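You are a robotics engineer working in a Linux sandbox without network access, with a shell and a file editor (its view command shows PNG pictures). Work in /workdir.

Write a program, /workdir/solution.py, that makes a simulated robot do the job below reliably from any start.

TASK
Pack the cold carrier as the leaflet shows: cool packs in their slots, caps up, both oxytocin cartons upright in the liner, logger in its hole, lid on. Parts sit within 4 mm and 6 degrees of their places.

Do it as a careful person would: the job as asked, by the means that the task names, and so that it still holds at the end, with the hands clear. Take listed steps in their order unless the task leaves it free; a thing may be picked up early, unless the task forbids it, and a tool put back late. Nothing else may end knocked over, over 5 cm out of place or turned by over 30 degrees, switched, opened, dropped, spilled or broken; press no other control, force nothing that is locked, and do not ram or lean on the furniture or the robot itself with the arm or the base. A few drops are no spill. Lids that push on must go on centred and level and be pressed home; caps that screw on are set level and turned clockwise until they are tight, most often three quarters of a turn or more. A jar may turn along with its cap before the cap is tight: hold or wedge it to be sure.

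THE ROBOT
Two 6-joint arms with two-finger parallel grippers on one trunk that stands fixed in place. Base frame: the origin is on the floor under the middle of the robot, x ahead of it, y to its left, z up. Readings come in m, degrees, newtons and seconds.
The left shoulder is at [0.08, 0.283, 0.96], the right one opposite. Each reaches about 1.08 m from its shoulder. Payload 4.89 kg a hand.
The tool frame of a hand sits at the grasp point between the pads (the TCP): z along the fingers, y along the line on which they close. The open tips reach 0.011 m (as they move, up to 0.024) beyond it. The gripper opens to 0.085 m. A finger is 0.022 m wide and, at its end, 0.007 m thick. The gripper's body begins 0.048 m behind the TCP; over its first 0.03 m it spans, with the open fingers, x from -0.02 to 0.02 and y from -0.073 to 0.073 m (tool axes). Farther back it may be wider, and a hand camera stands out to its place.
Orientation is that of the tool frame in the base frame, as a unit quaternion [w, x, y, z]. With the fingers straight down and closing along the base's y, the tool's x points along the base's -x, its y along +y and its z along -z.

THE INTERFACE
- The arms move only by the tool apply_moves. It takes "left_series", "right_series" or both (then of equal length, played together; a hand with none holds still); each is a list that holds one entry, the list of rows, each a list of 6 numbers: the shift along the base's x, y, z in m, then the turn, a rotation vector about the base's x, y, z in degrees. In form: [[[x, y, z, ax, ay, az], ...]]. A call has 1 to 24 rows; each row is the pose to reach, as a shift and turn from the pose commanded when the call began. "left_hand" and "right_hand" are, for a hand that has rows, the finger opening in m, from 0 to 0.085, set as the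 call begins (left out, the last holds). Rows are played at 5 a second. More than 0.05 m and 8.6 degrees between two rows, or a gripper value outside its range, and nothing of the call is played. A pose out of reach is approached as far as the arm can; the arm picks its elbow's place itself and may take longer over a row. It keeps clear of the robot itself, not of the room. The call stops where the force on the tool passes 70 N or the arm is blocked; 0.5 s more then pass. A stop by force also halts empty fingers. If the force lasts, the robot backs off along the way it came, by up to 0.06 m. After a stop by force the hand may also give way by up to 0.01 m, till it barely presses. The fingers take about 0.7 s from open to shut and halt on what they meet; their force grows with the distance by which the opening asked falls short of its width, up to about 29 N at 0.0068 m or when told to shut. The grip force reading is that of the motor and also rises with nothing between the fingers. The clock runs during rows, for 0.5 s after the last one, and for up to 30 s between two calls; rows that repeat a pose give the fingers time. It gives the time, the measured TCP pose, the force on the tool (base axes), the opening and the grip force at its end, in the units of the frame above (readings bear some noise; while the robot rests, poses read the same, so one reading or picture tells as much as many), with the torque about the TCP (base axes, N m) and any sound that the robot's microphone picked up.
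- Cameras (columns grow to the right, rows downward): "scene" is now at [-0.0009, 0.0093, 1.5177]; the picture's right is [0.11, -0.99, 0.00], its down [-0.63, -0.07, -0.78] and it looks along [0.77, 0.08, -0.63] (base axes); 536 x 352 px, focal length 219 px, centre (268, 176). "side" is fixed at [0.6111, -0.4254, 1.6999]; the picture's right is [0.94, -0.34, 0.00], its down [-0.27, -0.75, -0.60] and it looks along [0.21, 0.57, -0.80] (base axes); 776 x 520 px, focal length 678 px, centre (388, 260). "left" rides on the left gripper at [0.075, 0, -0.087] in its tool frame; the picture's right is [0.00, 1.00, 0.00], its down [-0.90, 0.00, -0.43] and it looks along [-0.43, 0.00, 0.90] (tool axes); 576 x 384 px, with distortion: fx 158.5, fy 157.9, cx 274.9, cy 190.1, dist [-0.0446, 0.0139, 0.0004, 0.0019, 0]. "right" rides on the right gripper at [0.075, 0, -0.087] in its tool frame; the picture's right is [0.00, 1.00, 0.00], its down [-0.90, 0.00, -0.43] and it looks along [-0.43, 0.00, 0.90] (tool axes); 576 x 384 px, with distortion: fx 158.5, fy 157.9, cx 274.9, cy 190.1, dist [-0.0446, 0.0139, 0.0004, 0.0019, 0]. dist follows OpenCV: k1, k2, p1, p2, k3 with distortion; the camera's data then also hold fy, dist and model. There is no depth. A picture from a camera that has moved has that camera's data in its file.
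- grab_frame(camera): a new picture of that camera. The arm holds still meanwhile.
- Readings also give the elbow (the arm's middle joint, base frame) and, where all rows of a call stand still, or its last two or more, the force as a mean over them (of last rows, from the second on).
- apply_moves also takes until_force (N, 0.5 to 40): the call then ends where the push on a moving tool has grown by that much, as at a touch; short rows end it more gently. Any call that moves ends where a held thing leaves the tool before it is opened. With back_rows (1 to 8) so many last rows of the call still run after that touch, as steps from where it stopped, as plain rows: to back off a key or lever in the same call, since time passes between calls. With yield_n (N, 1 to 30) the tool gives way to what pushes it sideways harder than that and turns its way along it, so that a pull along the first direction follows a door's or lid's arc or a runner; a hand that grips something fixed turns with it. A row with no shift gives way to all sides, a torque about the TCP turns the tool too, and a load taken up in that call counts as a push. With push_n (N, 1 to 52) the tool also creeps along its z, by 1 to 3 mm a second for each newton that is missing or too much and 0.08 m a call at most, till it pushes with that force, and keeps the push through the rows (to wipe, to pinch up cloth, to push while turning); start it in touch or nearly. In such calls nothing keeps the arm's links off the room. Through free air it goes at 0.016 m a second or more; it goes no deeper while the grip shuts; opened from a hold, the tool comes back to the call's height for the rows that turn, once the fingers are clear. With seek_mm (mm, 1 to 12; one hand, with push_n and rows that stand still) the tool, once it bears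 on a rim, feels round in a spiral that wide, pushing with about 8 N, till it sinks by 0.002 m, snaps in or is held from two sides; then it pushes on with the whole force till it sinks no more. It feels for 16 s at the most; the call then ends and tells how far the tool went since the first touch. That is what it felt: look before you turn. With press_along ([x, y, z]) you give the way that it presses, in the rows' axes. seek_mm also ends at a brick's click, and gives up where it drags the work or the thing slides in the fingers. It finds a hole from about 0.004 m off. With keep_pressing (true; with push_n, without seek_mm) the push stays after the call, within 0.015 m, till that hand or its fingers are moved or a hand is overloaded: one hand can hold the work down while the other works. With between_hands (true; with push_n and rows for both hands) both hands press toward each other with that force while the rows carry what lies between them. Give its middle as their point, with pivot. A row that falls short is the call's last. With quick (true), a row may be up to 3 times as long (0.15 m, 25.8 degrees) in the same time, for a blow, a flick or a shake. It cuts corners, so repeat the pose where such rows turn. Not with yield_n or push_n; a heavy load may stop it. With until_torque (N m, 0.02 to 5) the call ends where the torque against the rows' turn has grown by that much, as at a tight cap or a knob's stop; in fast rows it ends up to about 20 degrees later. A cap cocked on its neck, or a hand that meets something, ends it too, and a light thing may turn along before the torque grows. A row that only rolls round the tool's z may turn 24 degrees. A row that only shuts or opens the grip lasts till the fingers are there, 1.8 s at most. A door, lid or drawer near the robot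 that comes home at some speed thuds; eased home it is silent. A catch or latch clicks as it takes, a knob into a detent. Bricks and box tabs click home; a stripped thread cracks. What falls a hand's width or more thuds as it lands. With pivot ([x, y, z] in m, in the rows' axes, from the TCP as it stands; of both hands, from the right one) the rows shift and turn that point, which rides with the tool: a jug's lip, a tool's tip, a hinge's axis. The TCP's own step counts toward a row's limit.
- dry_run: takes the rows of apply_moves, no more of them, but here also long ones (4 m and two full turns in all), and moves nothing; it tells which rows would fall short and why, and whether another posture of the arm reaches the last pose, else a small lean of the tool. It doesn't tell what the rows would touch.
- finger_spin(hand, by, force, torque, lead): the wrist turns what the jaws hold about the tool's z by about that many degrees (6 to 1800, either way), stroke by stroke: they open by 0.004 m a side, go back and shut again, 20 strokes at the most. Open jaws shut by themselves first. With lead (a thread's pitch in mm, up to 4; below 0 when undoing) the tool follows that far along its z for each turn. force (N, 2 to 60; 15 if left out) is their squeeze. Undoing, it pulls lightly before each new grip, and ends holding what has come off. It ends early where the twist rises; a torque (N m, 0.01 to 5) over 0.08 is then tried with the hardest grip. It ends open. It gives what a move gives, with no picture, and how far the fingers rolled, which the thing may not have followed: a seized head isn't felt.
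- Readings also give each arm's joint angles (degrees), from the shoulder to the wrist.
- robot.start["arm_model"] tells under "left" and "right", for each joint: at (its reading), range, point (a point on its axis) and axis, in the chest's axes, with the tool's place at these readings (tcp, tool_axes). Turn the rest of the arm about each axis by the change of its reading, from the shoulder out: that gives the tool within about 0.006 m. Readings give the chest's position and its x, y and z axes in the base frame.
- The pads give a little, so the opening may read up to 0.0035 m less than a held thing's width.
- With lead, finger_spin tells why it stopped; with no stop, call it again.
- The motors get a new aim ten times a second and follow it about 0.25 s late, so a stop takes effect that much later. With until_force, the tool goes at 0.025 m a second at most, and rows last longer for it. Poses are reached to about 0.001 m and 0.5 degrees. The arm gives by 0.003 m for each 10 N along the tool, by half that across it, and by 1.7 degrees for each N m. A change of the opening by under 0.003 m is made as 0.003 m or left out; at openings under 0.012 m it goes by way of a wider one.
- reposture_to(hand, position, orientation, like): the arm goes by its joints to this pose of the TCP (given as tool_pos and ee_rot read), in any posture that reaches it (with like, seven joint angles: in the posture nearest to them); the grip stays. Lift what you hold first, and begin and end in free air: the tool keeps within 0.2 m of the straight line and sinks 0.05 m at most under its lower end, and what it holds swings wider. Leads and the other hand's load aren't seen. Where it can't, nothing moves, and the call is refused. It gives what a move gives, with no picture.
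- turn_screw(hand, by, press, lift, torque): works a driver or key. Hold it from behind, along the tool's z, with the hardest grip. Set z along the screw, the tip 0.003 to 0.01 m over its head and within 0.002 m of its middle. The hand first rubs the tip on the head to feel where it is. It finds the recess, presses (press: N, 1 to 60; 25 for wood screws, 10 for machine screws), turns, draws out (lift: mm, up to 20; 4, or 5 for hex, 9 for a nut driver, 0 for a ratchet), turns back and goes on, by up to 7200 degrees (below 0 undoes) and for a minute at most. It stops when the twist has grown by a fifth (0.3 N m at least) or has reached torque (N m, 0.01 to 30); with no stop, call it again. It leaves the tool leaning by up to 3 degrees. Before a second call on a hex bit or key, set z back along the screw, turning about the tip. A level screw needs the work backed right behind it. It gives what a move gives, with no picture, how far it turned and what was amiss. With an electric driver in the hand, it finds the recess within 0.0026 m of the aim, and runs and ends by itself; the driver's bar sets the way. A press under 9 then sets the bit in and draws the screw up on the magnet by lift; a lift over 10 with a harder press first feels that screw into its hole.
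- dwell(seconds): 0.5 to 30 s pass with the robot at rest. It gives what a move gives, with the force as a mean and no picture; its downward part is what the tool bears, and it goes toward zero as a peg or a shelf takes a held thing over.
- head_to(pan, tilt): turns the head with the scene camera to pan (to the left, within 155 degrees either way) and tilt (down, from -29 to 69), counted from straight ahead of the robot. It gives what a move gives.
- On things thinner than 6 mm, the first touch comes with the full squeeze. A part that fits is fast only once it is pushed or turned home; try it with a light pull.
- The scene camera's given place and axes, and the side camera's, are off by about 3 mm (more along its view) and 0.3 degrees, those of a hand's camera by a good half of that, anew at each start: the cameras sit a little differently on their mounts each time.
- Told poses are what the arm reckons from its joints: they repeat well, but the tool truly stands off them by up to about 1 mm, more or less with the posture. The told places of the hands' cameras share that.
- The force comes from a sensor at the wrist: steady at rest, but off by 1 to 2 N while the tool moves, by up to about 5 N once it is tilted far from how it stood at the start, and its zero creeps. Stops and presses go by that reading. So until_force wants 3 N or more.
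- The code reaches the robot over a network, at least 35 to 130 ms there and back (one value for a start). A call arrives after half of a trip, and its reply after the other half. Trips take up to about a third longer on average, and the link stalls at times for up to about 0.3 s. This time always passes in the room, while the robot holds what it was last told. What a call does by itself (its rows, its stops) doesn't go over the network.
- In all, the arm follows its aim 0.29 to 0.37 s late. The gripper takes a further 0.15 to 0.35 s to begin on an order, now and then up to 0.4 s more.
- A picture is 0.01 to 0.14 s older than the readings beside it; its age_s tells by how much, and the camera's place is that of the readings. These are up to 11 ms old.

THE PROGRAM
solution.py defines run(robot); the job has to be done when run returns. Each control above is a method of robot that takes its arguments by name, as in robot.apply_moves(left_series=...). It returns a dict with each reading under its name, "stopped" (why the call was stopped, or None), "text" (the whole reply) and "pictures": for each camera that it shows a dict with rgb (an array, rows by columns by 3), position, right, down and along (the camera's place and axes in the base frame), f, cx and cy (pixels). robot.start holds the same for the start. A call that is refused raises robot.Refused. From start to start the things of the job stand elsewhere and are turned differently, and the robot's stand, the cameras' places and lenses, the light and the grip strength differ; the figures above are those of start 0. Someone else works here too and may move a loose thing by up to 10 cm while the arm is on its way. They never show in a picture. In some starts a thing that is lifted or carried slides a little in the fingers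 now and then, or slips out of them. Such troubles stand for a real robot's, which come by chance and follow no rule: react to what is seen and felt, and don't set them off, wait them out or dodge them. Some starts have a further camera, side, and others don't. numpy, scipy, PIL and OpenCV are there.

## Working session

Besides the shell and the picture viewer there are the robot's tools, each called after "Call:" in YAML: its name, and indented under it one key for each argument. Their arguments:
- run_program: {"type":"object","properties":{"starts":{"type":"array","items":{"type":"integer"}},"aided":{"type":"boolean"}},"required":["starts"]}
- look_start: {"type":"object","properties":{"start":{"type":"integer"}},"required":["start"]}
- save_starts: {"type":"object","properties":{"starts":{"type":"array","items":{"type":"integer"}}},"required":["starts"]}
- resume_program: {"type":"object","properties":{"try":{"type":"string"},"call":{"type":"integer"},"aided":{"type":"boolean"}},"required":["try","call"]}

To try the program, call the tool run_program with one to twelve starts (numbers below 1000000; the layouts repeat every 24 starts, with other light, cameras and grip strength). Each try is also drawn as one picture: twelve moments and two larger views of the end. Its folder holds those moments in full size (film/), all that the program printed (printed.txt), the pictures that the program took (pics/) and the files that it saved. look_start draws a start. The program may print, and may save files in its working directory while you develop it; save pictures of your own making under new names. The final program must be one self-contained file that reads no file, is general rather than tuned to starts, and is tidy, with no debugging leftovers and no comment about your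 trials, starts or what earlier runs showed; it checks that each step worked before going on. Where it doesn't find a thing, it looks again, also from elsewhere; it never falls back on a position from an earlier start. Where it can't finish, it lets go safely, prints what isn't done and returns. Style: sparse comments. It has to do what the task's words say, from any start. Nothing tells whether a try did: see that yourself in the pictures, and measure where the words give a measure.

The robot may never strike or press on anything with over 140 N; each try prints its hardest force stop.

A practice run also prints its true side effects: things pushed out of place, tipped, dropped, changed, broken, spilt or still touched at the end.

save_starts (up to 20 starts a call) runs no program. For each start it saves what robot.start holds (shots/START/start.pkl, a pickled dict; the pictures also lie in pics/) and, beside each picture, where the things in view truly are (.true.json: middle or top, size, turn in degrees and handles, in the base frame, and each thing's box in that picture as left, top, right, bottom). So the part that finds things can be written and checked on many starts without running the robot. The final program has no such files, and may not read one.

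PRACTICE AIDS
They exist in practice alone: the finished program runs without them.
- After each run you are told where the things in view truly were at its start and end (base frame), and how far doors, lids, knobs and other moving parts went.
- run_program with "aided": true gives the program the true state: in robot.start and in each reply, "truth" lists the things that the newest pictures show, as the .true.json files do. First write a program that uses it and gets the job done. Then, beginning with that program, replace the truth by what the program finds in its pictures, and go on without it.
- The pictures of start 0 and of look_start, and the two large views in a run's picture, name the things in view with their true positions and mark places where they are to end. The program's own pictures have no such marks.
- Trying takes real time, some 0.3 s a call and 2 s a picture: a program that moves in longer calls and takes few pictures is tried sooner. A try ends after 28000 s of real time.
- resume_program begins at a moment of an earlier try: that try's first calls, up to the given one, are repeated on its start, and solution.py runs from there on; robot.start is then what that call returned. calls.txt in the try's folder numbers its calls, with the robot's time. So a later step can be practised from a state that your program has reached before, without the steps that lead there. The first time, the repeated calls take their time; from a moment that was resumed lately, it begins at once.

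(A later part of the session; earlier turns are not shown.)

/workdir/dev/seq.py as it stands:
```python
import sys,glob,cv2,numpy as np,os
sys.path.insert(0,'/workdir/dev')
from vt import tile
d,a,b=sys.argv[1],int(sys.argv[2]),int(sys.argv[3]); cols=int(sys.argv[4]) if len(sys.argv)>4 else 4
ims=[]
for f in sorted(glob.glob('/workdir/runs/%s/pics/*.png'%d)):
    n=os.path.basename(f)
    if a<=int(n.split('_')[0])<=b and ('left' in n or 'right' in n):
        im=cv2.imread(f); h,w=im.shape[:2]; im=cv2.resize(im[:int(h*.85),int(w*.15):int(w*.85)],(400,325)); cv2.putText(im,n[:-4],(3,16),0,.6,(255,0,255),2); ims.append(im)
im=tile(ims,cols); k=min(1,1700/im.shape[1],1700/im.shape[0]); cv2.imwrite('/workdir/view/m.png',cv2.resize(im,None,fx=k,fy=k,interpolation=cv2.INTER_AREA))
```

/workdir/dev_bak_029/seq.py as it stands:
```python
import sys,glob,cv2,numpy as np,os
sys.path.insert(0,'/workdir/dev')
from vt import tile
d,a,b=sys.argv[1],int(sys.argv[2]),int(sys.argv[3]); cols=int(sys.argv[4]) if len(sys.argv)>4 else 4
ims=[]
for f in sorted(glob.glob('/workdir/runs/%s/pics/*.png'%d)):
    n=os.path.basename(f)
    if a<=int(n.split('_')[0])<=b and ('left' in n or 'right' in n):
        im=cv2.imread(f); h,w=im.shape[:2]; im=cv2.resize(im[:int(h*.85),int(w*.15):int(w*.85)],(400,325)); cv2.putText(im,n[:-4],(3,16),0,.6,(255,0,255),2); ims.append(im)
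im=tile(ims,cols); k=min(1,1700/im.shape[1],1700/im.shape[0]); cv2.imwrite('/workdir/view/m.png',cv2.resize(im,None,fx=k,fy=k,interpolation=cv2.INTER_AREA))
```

Call:
run_program:
  starts: [104,105,106,107,108,109,110,111,112,113,114,115]

```text
start 104: the program ran to its end; ended at 447 s after 220 calls; force stops 0; side effects: none; picture: runs/032_start104/film.png
truly, at the start (base frame, m): cold carrier middle [0.747, 0.085, 0.897], turned -88.0 degrees; cool pack middle [0.744, 0.235, 0.907], turned -84.0 degrees; cool pack middle [0.796, 0.24, 0.907], turned -84.0 degrees; cool pack middle [0.847, 0.245, 0.907], turned -84.0 degrees; cool pack middle [0.899, 0.25, 0.907], turned -84.0 degrees; liner cup middle [0.732, -0.078, 0.893], turned -75.0 degrees; purple oxytocin carton middle [0.76, -0.17, 0.9], turned 19.0 degrees; purple oxytocin carton middle [0.82, -0.103, 0.9], turned -90.0 degrees; temperature logger middle [0.904, 0.106, 0.896], turned -114.0 degrees; carrier lid middle [0.94, -0.069, 0.886], turned -99.0 degrees
truly, at the end (base frame, m): cold carrier middle [0.747, 0.085, 0.897], turned -88.0 degrees; cool pack middle [0.794, 0.088, 0.917], turned -88.0 degrees; cool pack middle [0.7, 0.083, 0.917], turned -89.0 degrees; cool pack middle [0.749, 0.038, 0.917], turned -179.0 degrees; cool pack middle [0.746, 0.133, 0.917], turned -178.0 degrees; liner cup middle [0.747, 0.086, 0.907], turned -88.0 degrees; purple oxytocin carton middle [0.732, 0.084, 0.918], turned -88.0 degrees; purple oxytocin carton middle [0.76, 0.085, 0.918], turned -87.0 degrees; temperature logger middle [0.7, 0.035, 0.926], turned -79.0 degrees; carrier lid middle [0.747, 0.085, 0.972], turned -88.0 degrees

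start 105: the program ran to its end; ended at 403 s after 197 calls; force stops 0; side effects: none; picture: runs/032_start105/film.png
truly, at the start (base frame, m): cold carrier middle [0.758, 0.058, 0.897], turned -94.0 degrees; cool pack middle [0.682, 0.196, 0.907], turned -87.0 degrees; cool pack middle [0.734, 0.199, 0.907], turned -87.0 degrees; cool pack middle [0.785, 0.202, 0.907], turned -87.0 degrees; cool pack middle [0.837, 0.205, 0.907], turned -87.0 degrees; liner cup middle [0.71, -0.095, 0.893], turned -76.0 degrees; purple oxytocin carton middle [0.779, -0.19, 0.9], turned -8.0 degrees; purple oxytocin carton middle [0.81, -0.087, 0.9], turned -99.0 degrees; temperature logger middle [0.977, 0.088, 0.896], turned -122.0 degrees; carrier lid middle [0.924, -0.129, 0.886], turned -91.0 degrees; cool pack stand middle [0.76, 0.2, 0.862], turned -87.0 degrees
truly, at the end (base frame, m): cold carrier middle [0.758, 0.058, 0.897], turned -93.0 degrees; cool pack middle [0.71, 0.061, 0.917], turned -94.0 degrees; cool pack middle [0.761, 0.105, 0.917], turned 177.0 degrees; cool pack middle [0.755, 0.011, 0.917], turned 176.0 degrees; cool pack middle [0.805, 0.056, 0.917], turned -93.0 degrees; liner cup middle [0.758, 0.058, 0.907], turned 87.0 degrees; purple oxytocin carton middle [0.743, 0.059, 0.918], turned -93.0 degrees; purple oxytocin carton middle [0.772, 0.056, 0.918], turned -94.0 degrees; temperature logger middle [0.706, 0.014, 0.926], turned -75.0 degrees; carrier lid middle [0.757, 0.058, 0.972], turned -94.0 degrees

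start 106: the program ran to its end; ended at 404 s after 195 calls; force stops 0; side effects: none; picture: runs/032_start106/film.png
truly, at the start (base frame, m): cold carrier middle [0.759, 0.08, 0.897], turned -87.0 degrees; cool pack middle [0.716, 0.22, 0.907], turned -79.0 degrees; cool pack middle [0.767, 0.23, 0.907], turned -79.0 degrees; cool pack middle [0.818, 0.24, 0.907], turned -79.0 degrees; cool pack middle [0.869, 0.25, 0.907], turned -79.0 degrees; liner cup middle [0.697, -0.076, 0.893], turned -100.0 degrees; purple oxytocin carton middle [0.742, -0.173, 0.9], turned 18.0 degrees; purple oxytocin carton middle [0.782, -0.099, 0.9], turned -73.0 degrees; temperature logger middle [0.929, 0.071, 0.896], turned -107.0 degrees; carrier lid middle [0.922, -0.116, 0.886], turned -88.0 degrees; cool pack stand middle [0.792, 0.235, 0.862], turned -79.0 degrees
truly, at the end (base frame, m): cold carrier middle [0.759, 0.08, 0.897], turned -87.0 degrees; cool pack middle [0.712, 0.077, 0.917], turned -88.0 degrees; cool pack middle [0.761, 0.033, 0.917], turned -177.0 degrees; cool pack middle [0.757, 0.127, 0.917], turned -178.0 degrees; cool pack middle [0.805, 0.083, 0.917], turned -87.0 degrees; liner cup middle [0.759, 0.08, 0.907], turned -87.0 degrees; purple oxytocin carton middle [0.744, 0.078, 0.918], turned -86.0 degrees; purple oxytocin carton middle [0.773, 0.08, 0.918], turned -87.0 degrees; temperature logger middle [0.713, 0.029, 0.926], turned -123.0 degrees; carrier lid middle [0.759, 0.079, 0.972], turned -86.0 degrees

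start 107: the program ran to its end; ended at 386 s after 197 calls; force stops 0; side effects: none; picture: runs/032_start107/film.png
truly, at the start (base frame, m): cold carrier middle [0.753, 0.065, 0.897], turned -84.0 degrees; cool pack middle [0.712, 0.205, 0.907], turned -82.0 degrees; cool pack middle [0.763, 0.212, 0.907], turned -82.0 degrees; cool pack middle [0.815, 0.22, 0.907], turned -82.0 degrees; cool pack middle [0.866, 0.227, 0.907], turned -82.0 degrees; liner cup middle [0.701, -0.074, 0.893], turned -110.0 degrees; purple oxytocin carton middle [0.698, -0.17, 0.9], turned 1.0 degrees; purple oxytocin carton middle [0.787, -0.098, 0.9], turned -73.0 degrees; temperature logger middle [0.984, 0.169, 0.896], turned -110.0 degrees; carrier lid middle [0.927, -0.105, 0.886], turned -89.0 degrees; cool pack stand middle [0.789, 0.216, 0.862], turned -82.0 degrees
truly, at the end (base frame, m): cold carrier middle [0.753, 0.065, 0.897], turned -84.0 degrees; cool pack middle [0.707, 0.06, 0.917], turned -84.0 degrees; cool pack middle [0.748, 0.111, 0.917], turned -174.0 degrees; cool pack middle [0.757, 0.019, 0.917], turned -174.0 degrees; cool pack middle [0.8, 0.071, 0.917], turned -85.0 degrees; liner cup middle [0.753, 0.065, 0.907], turned -84.0 degrees; purple oxytocin carton middle [0.737, 0.063, 0.918], turned -84.0 degrees; purple oxytocin carton middle [0.768, 0.065, 0.918], turned -84.0 degrees; temperature logger middle [0.709, 0.012, 0.926], turned -65.0 degrees; carrier lid middle [0.753, 0.064, 0.972], turned -84.0 degrees

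start 108: the program ran to its end; ended at 427 s after 215 calls; force stops 0; side effects: none; picture: runs/032_start108/film.png
truly, at the start (base frame, m): cold carrier middle [0.739, 0.096, 0.897], turned -90.0 degrees; cool pack middle [0.742, 0.258, 0.907], turned -93.0 degrees; cool pack middle [0.793, 0.256, 0.907], turned -93.0 degrees; cool pack middle [0.845, 0.253, 0.907], turned -93.0 degrees; cool pack middle [0.897, 0.25, 0.907], turned -93.0 degrees; liner cup middle [0.701, -0.069, 0.893], turned -101.0 degrees; purple oxytocin carton middle [0.832, -0.194, 0.9], turned 2.0 degrees; purple oxytocin carton middle [0.783, -0.04, 0.9], turned -92.0 degrees; temperature logger middle [0.902, 0.132, 0.896], turned -95.0 degrees; carrier lid middle [0.922, -0.05, 0.886], turned -91.0 degrees; cool pack stand middle [0.819, 0.254, 0.862], turned -93.0 degrees
truly, at the end (base frame, m): cold carrier middle [0.739, 0.096, 0.897], turned -90.0 degrees; cool pack middle [0.786, 0.097, 0.917], turned -90.0 degrees; cool pack middle [0.693, 0.097, 0.917], turned -90.0 degrees; cool pack middle [0.74, 0.049, 0.917], turned 180.0 degrees; cool pack middle [0.74, 0.143, 0.917], turned 179.0 degrees; liner cup middle [0.739, 0.096, 0.907], turned 0.0 degrees; purple oxytocin carton middle [0.755, 0.094, 0.918], turned -89.0 degrees; purple oxytocin carton middle [0.725, 0.095, 0.918], turned -89.0 degrees; temperature logger middle [0.69, 0.047, 0.926], turned -70.0 degrees; carrier lid middle [0.739, 0.097, 0.972], turned -90.0 degrees
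Trying again: the lid isn't between the fingers

start 109: the program ran to its end; ended at 477 s after 229 calls; force stops 0; side effects: none; picture: runs/032_start109/film.png
truly, at the start (base frame, m): cold carrier middle [0.771, 0.048, 0.897], turned -89.0 degrees; cool pack middle [0.722, 0.229, 0.907], turned -82.0 degrees; cool pack middle [0.774, 0.236, 0.907], turned -82.0 degrees; cool pack middle [0.825, 0.244, 0.907], turned -82.0 degrees; cool pack middle [0.877, 0.251, 0.907], turned -82.0 degrees; liner cup middle [0.711, -0.095, 0.893], turned -101.0 degrees; purple oxytocin carton middle [0.835, -0.189, 0.9], turned 6.0 degrees; purple oxytocin carton middle [0.786, -0.095, 0.9], turned -101.0 degrees; temperature logger middle [0.953, 0.093, 0.896], turned -56.0 degrees; carrier lid middle [0.934, -0.031, 0.886], turned -90.0 degrees; cool pack stand middle [0.8, 0.24, 0.862], turned -82.0 degrees
truly, at the end (base frame, m): cold carrier middle [0.771, 0.048, 0.897], turned -89.0 degrees; cool pack middle [0.725, 0.047, 0.917], turned -89.0 degrees; cool pack middle [0.771, 0.095, 0.917], turned -179.0 degrees; cool pack middle [0.818, 0.049, 0.917], turned -89.0 degrees; cool pack middle [0.773, 0.001, 0.917], turned -179.0 degrees; liner cup middle [0.771, 0.049, 0.907], turned -178.0 degrees; purple oxytocin carton middle [0.785, 0.048, 0.918], turned -89.0 degrees; purple oxytocin carton middle [0.756, 0.047, 0.918], turned -88.0 degrees; temperature logger middle [0.724, -0.001, 0.926], turned -2.0 degrees; carrier lid middle [0.771, 0.048, 0.972], turned -88.0 degrees
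Trying again: the cool pack has left the fingers
Trying again: the cool pack has left the fingers

start 110: the program ran to its end; ended at 395 s after 196 calls; force stops 0; side effects: none; picture: runs/032_start110/film.png
truly, at the start (base frame, m): cold carrier middle [0.75, 0.054, 0.897], turned -79.0 degrees; cool pack middle [0.792, 0.236, 0.907], turned -83.0 degrees; cool pack middle [0.843, 0.242, 0.907], turned -83.0 degrees; cool pack middle [0.895, 0.248, 0.907], turned -83.0 degrees; cool pack middle [0.946, 0.255, 0.907], turned -83.0 degrees; liner cup middle [0.71, -0.095, 0.893], turned -85.0 degrees; purple oxytocin carton middle [0.695, -0.172, 0.9], turned -20.0 degrees; purple oxytocin carton middle [0.787, -0.081, 0.9], turned -98.0 degrees; temperature logger middle [0.881, 0.129, 0.896], turned -94.0 degrees; carrier lid middle [0.93, -0.07, 0.886], turned -90.0 degrees
truly, at the end (base frame, m): cold carrier middle [0.751, 0.054, 0.897], turned -79.0 degrees; cool pack middle [0.705, 0.046, 0.917], turned -79.0 degrees; cool pack middle [0.742, 0.1, 0.917], turned -169.0 degrees; cool pack middle [0.797, 0.063, 0.917], turned -79.0 degrees; cool pack middle [0.76, 0.008, 0.917], turned -168.0 degrees; liner cup middle [0.751, 0.054, 0.907], turned -169.0 degrees; purple oxytocin carton middle [0.737, 0.051, 0.918], turned -79.0 degrees; purple oxytocin carton middle [0.766, 0.055, 0.918], turned -79.0 degrees; temperature logger middle [0.712, -0.002, 0.926], turned -32.0 degrees; carrier lid middle [0.751, 0.054, 0.972], turned -79.0 degrees

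start 111: the program ran to its end; ended at 426 s after 200 calls; force stops 0; side effects: none; picture: runs/032_start111/film.png
truly, at the start (base frame, m): cold carrier middle [0.769, 0.044, 0.897], turned -88.0 degrees; cool pack middle [0.722, 0.21, 0.907], turned -92.0 degrees; cool pack middle [0.774, 0.208, 0.907], turned -92.0 degrees; cool pack middle [0.826, 0.206, 0.907], turned -92.0 degrees; cool pack middle [0.878, 0.204, 0.907], turned -92.0 degrees; liner cup middle [0.712, -0.095, 0.893], turned -89.0 degrees; purple oxytocin carton middle [0.712, -0.181, 0.9], turned -10.0 degrees; purple oxytocin carton middle [0.822, -0.109, 0.9], turned -103.0 degrees; temperature logger middle [0.956, 0.138, 0.896], turned -75.0 degrees; carrier lid middle [0.941, -0.08, 0.886], turned -89.0 degrees
truly, at the end (base frame, m): cold carrier middle [0.769, 0.045, 0.897], turned -88.0 degrees; cool pack middle [0.723, 0.043, 0.917], turned -88.0 degrees; cool pack middle [0.768, 0.091, 0.917], turned -178.0 degrees; cool pack middle [0.816, 0.047, 0.917], turned -89.0 degrees; cool pack middle [0.771, -0.002, 0.917], turned -179.0 degrees; liner cup middle [0.769, 0.045, 0.907], turned -178.0 degrees; purple oxytocin carton middle [0.754, 0.045, 0.918], turned -88.0 degrees; purple oxytocin carton middle [0.783, 0.046, 0.918], turned -89.0 degrees; temperature logger middle [0.721, -0.005, 0.926], turned -26.0 degrees; carrier lid middle [0.769, 0.044, 0.972], turned -88.0 degrees

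start 112: the program ran to its end; ended at 403 s after 204 calls; force stops 0; side effects: none; picture: runs/032_start112/film.png
truly, at the start (base frame, m): cold carrier middle [0.76, 0.068, 0.897], turned -93.0 degrees; cool pack middle [0.743, 0.238, 0.907], turned -90.0 degrees; cool pack middle [0.795, 0.238, 0.907], turned -90.0 degrees; cool pack middle [0.847, 0.238, 0.907], turned -90.0 degrees; cool pack middle [0.899, 0.237, 0.907], turned -90.0 degrees; liner cup middle [0.698, -0.089, 0.893], turned -85.0 degrees; purple oxytocin carton middle [0.711, -0.171, 0.9], turned -10.0 degrees; purple oxytocin carton middle [0.799, -0.077, 0.9], turned -68.0 degrees; temperature logger middle [0.925, 0.115, 0.896], turned -94.0 degrees; carrier lid middle [0.93, -0.07, 0.886], turned -90.0 degrees
truly, at the end (base frame, m): cold carrier middle [0.76, 0.069, 0.897], turned -93.0 degrees; cool pack middle [0.714, 0.071, 0.917], turned -93.0 degrees; cool pack middle [0.758, 0.021, 0.917], turned 177.0 degrees; cool pack middle [0.807, 0.067, 0.917], turned -93.0 degrees; cool pack middle [0.763, 0.115, 0.917], turned 177.0 degrees; liner cup middle [0.761, 0.069, 0.907], turned -3.0 degrees; purple oxytocin carton middle [0.745, 0.07, 0.918], turned -94.0 degrees; purple oxytocin carton middle [0.774, 0.07, 0.918], turned -93.0 degrees; temperature logger middle [0.709, 0.022, 0.926], turned -63.0 degrees; carrier lid middle [0.76, 0.068, 0.972], turned -93.0 degrees

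start 113: the program ran to its end; ended at 458 s after 215 calls; force stops 0; side effects: none; picture: runs/032_start113/film.png
truly, at the start (base frame, m): cold carrier middle [0.775, 0.062, 0.897], turned -90.0 degrees; cool pack middle [0.706, 0.203, 0.907], turned -89.0 degrees; cool pack middle [0.758, 0.204, 0.907], turned -89.0 degrees; cool pack middle [0.81, 0.204, 0.907], turned -89.0 degrees; cool pack middle [0.862, 0.205, 0.907], turned -89.0 degrees; liner cup middle [0.728, -0.079, 0.893], turned -99.0 degrees; purple oxytocin carton middle [0.755, -0.177, 0.9], turned -22.0 degrees; purple oxytocin carton middle [0.819, -0.077, 0.9], turned -97.0 degrees; temperature logger middle [0.964, 0.046, 0.896], turned -96.0 degrees; carrier lid middle [0.937, -0.075, 0.886], turned -87.0 degrees; cool pack stand middle [0.784, 0.204, 0.862], turned -89.0 degrees
truly, at the end (base frame, m): cold carrier middle [0.775, 0.062, 0.897], turned -90.0 degrees; cool pack middle [0.728, 0.062, 0.917], turned -90.0 degrees; cool pack middle [0.776, 0.109, 0.917], turned 180.0 degrees; cool pack middle [0.822, 0.063, 0.917], turned -90.0 degrees; cool pack middle [0.775, 0.015, 0.917], turned 179.0 degrees; liner cup middle [0.774, 0.063, 0.907], turned 180.0 degrees; purple oxytocin carton middle [0.759, 0.062, 0.918], turned -91.0 degrees; purple oxytocin carton middle [0.789, 0.063, 0.918], turned -90.0 degrees; temperature logger middle [0.727, 0.013, 0.926], turned -18.0 degrees; carrier lid middle [0.774, 0.062, 0.972], turned -90.0 degrees
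Trying again: the cool pack has left the fingers

start 114: the program ran to its end; ended at 503 s after 231 calls; force stops 0; side effects: none; picture: runs/032_start114/film.png
truly, at the start (base frame, m): cold carrier middle [0.751, 0.044, 0.897], turned -93.0 degrees; cool pack middle [0.7, 0.212, 0.907], turned -88.0 degrees; cool pack middle [0.752, 0.214, 0.907], turned -88.0 degrees; cool pack middle [0.804, 0.215, 0.907], turned -88.0 degrees; cool pack middle [0.856, 0.217, 0.907], turned -88.0 degrees; liner cup middle [0.701, -0.085, 0.893], turned -89.0 degrees; purple oxytocin carton middle [0.77, -0.175, 0.9], turned 6.0 degrees; purple oxytocin carton middle [0.851, -0.133, 0.9], turned -104.0 degrees; temperature logger middle [0.93, 0.176, 0.896], turned -108.0 degrees; carrier lid middle [0.935, 0.004, 0.886], turned -103.0 degrees
truly, at the end (base frame, m): cold carrier middle [0.751, 0.043, 0.897], turned -92.0 degrees; cool pack middle [0.704, 0.046, 0.917], turned -93.0 degrees; cool pack middle [0.753, 0.09, 0.917], turned 177.0 degrees; cool pack middle [0.75, -0.004, 0.917], turned 179.0 degrees; cool pack middle [0.798, 0.042, 0.917], turned -93.0 degrees; liner cup middle [0.751, 0.043, 0.907], turned 178.0 degrees; purple oxytocin carton middle [0.735, 0.044, 0.918], turned -92.0 degrees; purple oxytocin carton middle [0.764, 0.043, 0.918], turned -93.0 degrees; temperature logger middle [0.7, -0.002, 0.926], turned -69.0 degrees; carrier lid middle [0.751, 0.043, 0.972], turned -92.0 degrees
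Trying again: the cool pack has left the fingers
Trying again: the carton has left the fingers

start 115: the program ran to its end; ended at 396 s after 198 calls; force stops 0; side effects: none; picture: runs/032_start115/film.png
truly, at the start (base frame, m): cold carrier middle [0.758, 0.054, 0.897], turned -96.0 degrees; cool pack middle [0.696, 0.223, 0.907], turned -98.0 degrees; cool pack middle [0.747, 0.215, 0.907], turned -98.0 degrees; cool pack middle [0.799, 0.208, 0.907], turned -98.0 degrees; cool pack middle [0.85, 0.201, 0.907], turned -98.0 degrees; liner cup middle [0.715, -0.095, 0.893], turned -95.0 degrees; purple oxytocin carton middle [0.724, -0.161, 0.9], turned -2.0 degrees; purple oxytocin carton middle [0.816, -0.118, 0.9], turned -90.0 degrees; temperature logger middle [0.941, 0.111, 0.896], turned -91.0 degrees; carrier lid middle [0.93, -0.07, 0.886], turned -90.0 degrees; cool pack stand middle [0.773, 0.212, 0.862], turned -98.0 degrees
truly, at the end (base frame, m): cold carrier middle [0.759, 0.054, 0.897], turned -96.0 degrees; cool pack middle [0.713, 0.059, 0.917], turned -97.0 degrees; cool pack middle [0.764, 0.1, 0.917], turned 174.0 degrees; cool pack middle [0.753, 0.007, 0.917], turned 173.0 degrees; cool pack middle [0.806, 0.049, 0.917], turned -97.0 degrees; liner cup middle [0.758, 0.054, 0.907], turned -7.0 degrees; purple oxytocin carton middle [0.743, 0.055, 0.918], turned -97.0 degrees; purple oxytocin carton middle [0.772, 0.054, 0.918], turned -97.0 degrees; temperature logger middle [0.704, 0.011, 0.926], turned -41.0 degrees; carrier lid middle [0.758, 0.054, 0.972], turned -96.0 degrees
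```

```bash
cd /workdir && python dev/judge.py <<'EOF'
104: C 747 85 897 -88;P 794 88 917 -88;P 700 83 917 -89;P 749 38 917 -179;P 746 133 917 -178;L 747 86 907 -88;K 732 84 918 -88;K 760 85 918 -87;G 700 35 926 0;D 747 85 972 -88
105: C 758 58 897 -93;P 710 61 917 -94;P 761 105 917 177;P 755 11 917 176;P 805 56 917 -93;L 758 58 907 87;K 743 59 918 -93;K 772 56 918 -94;G 706 14 926 0;D 757 58 972 -94
106: C 759 80 897 -87;P 712 77 917 -88;P 761 33 917 -177;P 757 127 917 -178;P 805 83 917 -87;L 759 80 907 -87;K 744 78 918 -86;K 773 80 918 -87;G 713 29 926 0;D 759 79 972 -86
107: C 753 65 897 -84;P 707 60 917 -84;P 748 111 917 -174;P 757 19 917 -174;P 800 71 917 -85;L 753 65 907 -84;K 737 63 918 -84;K 768 65 918 -84;G 709 12 926 0;D 753 64 972 -84
108: C 739 96 897 -90;P 786 97 917 -90;P 693 97 917 -90;P 740 49 917 180;P 740 143 917 179;L 739 96 907 0;K 755 94 918 -89;K 725 95 918 -89;G 690 47 926 0;D 739 97 972 -90
109: C 771 48 897 -89;P 725 47 917 -89;P 771 95 917 -179;P 818 49 917 -89;P 773 1 917 -179;L 771 49 907 -178;K 785 48 918 -89;K 756 47 918 -88;G 724 -1 926 0;D 771 48 972 -88
110: C 751 54 897 -79;P 705 46 917 -79;P 742 100 917 -169;P 797 63 917 -79;P 760 8 917 -168;L 751 54 907 -169;K 737 51 918 -79;K 766 55 918 -79;G 712 -2 926 0;D 751 54 972 -79
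111: C 769 45 897 -88;P 723 43 917 -88;P 768 91 917 -178;P 816 47 917 -89;P 771 -2 917 -179;L 769 45 907 -178;K 754 45 918 -88;K 783 46 918 -89;G 721 -5 926 0;D 769 44 972 -88
112: C 760 69 897 -93;P 714 71 917 -93;P 758 21 917 177;P 807 67 917 -93;P 763 115 917 177;L 761 69 907 -3;K 745 70 918 -94;K 774 70 918 -93;G 709 22 926 0;D 760 68 972 -93
113: C 775 62 897 -90;P 728 62 917 -90;P 776 109 917 180;P 822 63 917 -90;P 775 15 917 179;L 774 63 907 180;K 759 62 918 -91;K 789 63 918 -90;G 727 13 926 0;D 774 62 972 -90
114: C 751 43 897 -92;P 704 46 917 -93;P 753 90 917 177;P 750 -4 917 179;P 798 42 917 -93;L 751 43 907 178;K 735 44 918 -92;K 764 43 918 -93;G 700 -2 926 0;D 751 43 972 -92
115: C 759 54 897 -96;P 713 59 917 -97;P 764 100 917 174;P 753 7 917 173;P 806 49 917 -97;L 758 54 907 -7;K 743 55 918 -97;K 772 54 918 -97;G 704 11 926 0;D 758 54 972 -96
EOF
cmp solution.py runs/032_start115/solution.py && echo same; grep -l "left the fingers" runs/028_*/printed.txt runs/029_*/printed.txt runs/030_*/printed.txt runs/032_*/printed.txt | wc -l; cat runs/028_*/printed.txt runs/029_*/printed.txt runs/030_*/printed.txt runs/032_*/printed.txt | sort | uniq -c; grep -n "#" solution.py | cut -c1-140; python dev/seq.py 032_start108 215 300 4
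```

```text
104 parts 9 worst 2.1 mm 1 deg OK
105 parts 9 worst 2.2 mm 1 deg OK
106 parts 9 worst 1.3 mm 1 deg OK
107 parts 9 worst 1.6 mm 1 deg OK
108 parts 9 worst 2.2 mm 1 deg OK
109 parts 9 worst 1.2 mm 1 deg OK
110 parts 9 worst 1.9 mm 1 deg OK
111 parts 9 worst 1.2 mm 1 deg OK
112 parts 9 worst 2.0 mm 1 deg OK
113 parts 9 worst 1.4 mm 1 deg OK
114 parts 9 worst 2.1 mm 1 deg OK
115 parts 9 worst 2.5 mm 1 deg OK
same
14
      1 Not done (the cool pack wasn't found); still to pack: cool pack, liner, carton, logger, lid
      4 Trying again: the carton has left the fingers
     13 Trying again: the cool pack has left the fingers
      1 Trying again: the fingers met something above the lid
      1 Trying again: the lid has left the fingers
      1 Trying again: the lid isn't between the fingers
      2 Trying again: the liner has left the fingers
22:# ---------------------------------------------------------------- poses
205:# ---------------------------------------------------------------- the things
296:# In the leaflet's order: the kind, its seats in the carrier, and the height of the seats' mouths.
304:# ---------------------------------------------------------------- seeing
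641:# For things that look much the same end for end: what votes for a pose (-1 to 1), and the height they turn about.
645:# ---------------------------------------------------------------- the hands
851:# ---------------------------------------------------------------- the scene
1109:# ---------------------------------------------------------------- choosing a grip
1189:# ---------------------------------------------------------------- the job
1202:    # -- looking
1351:    # -- picking up
1469:    # -- putting down
1562:    # -- the steps
```

View /workdir/view/m.png

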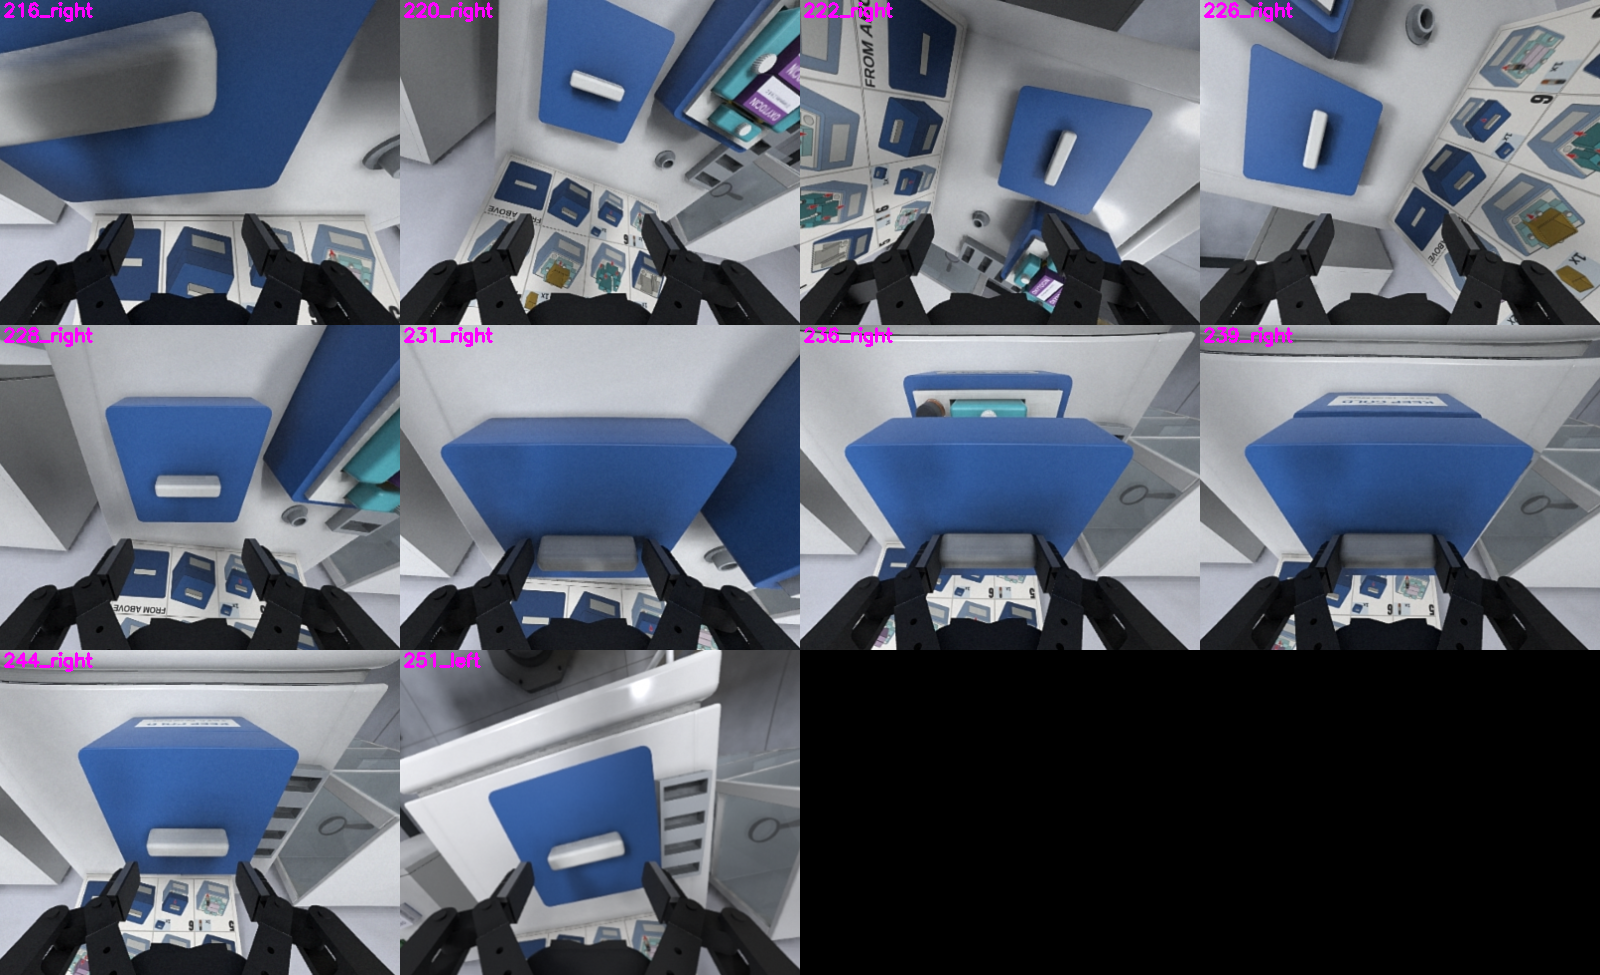

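View /workdir/runs/032_start114/film.png

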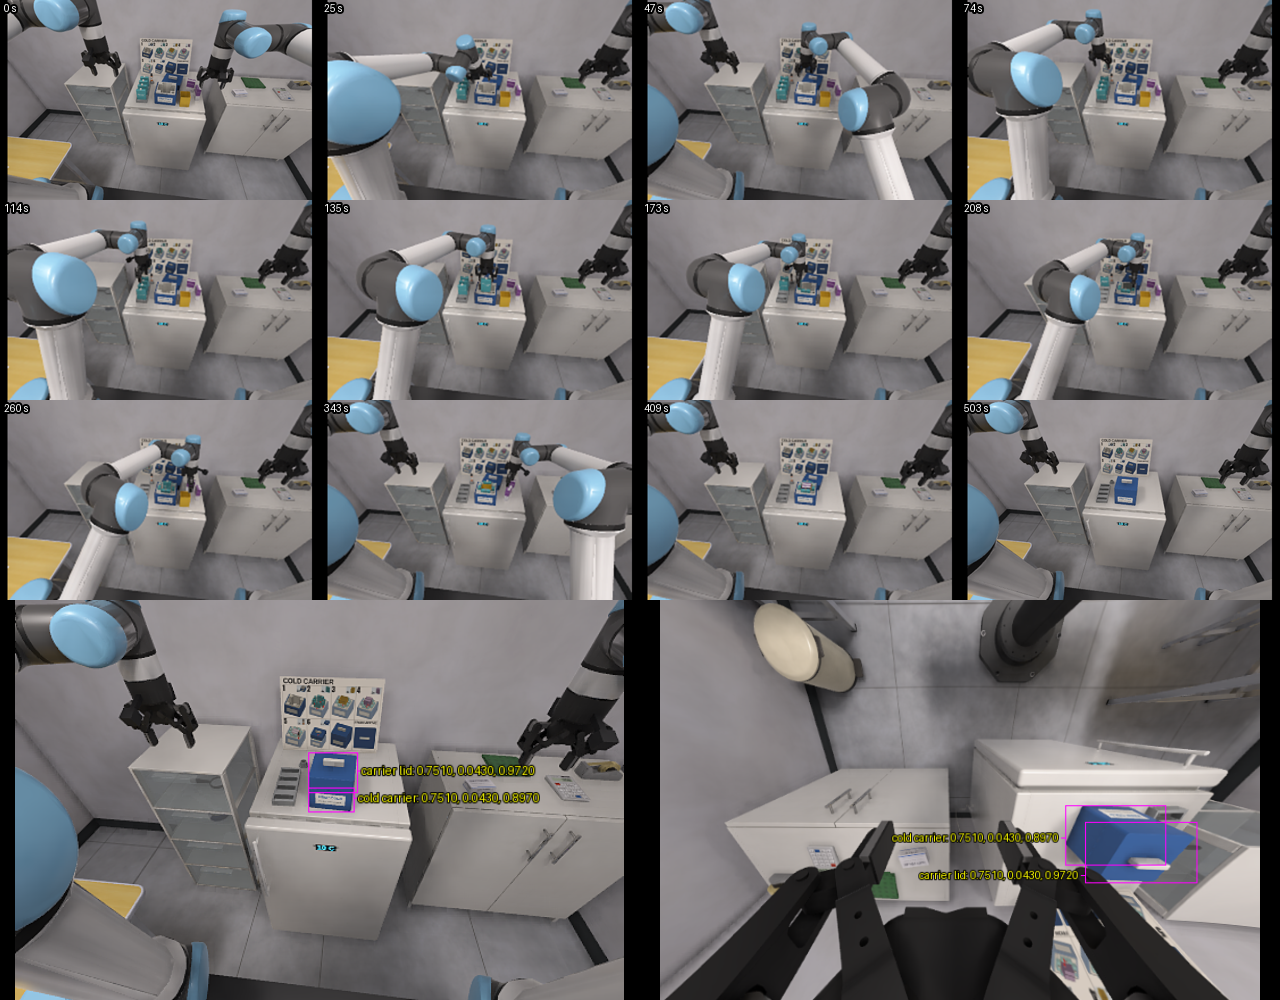

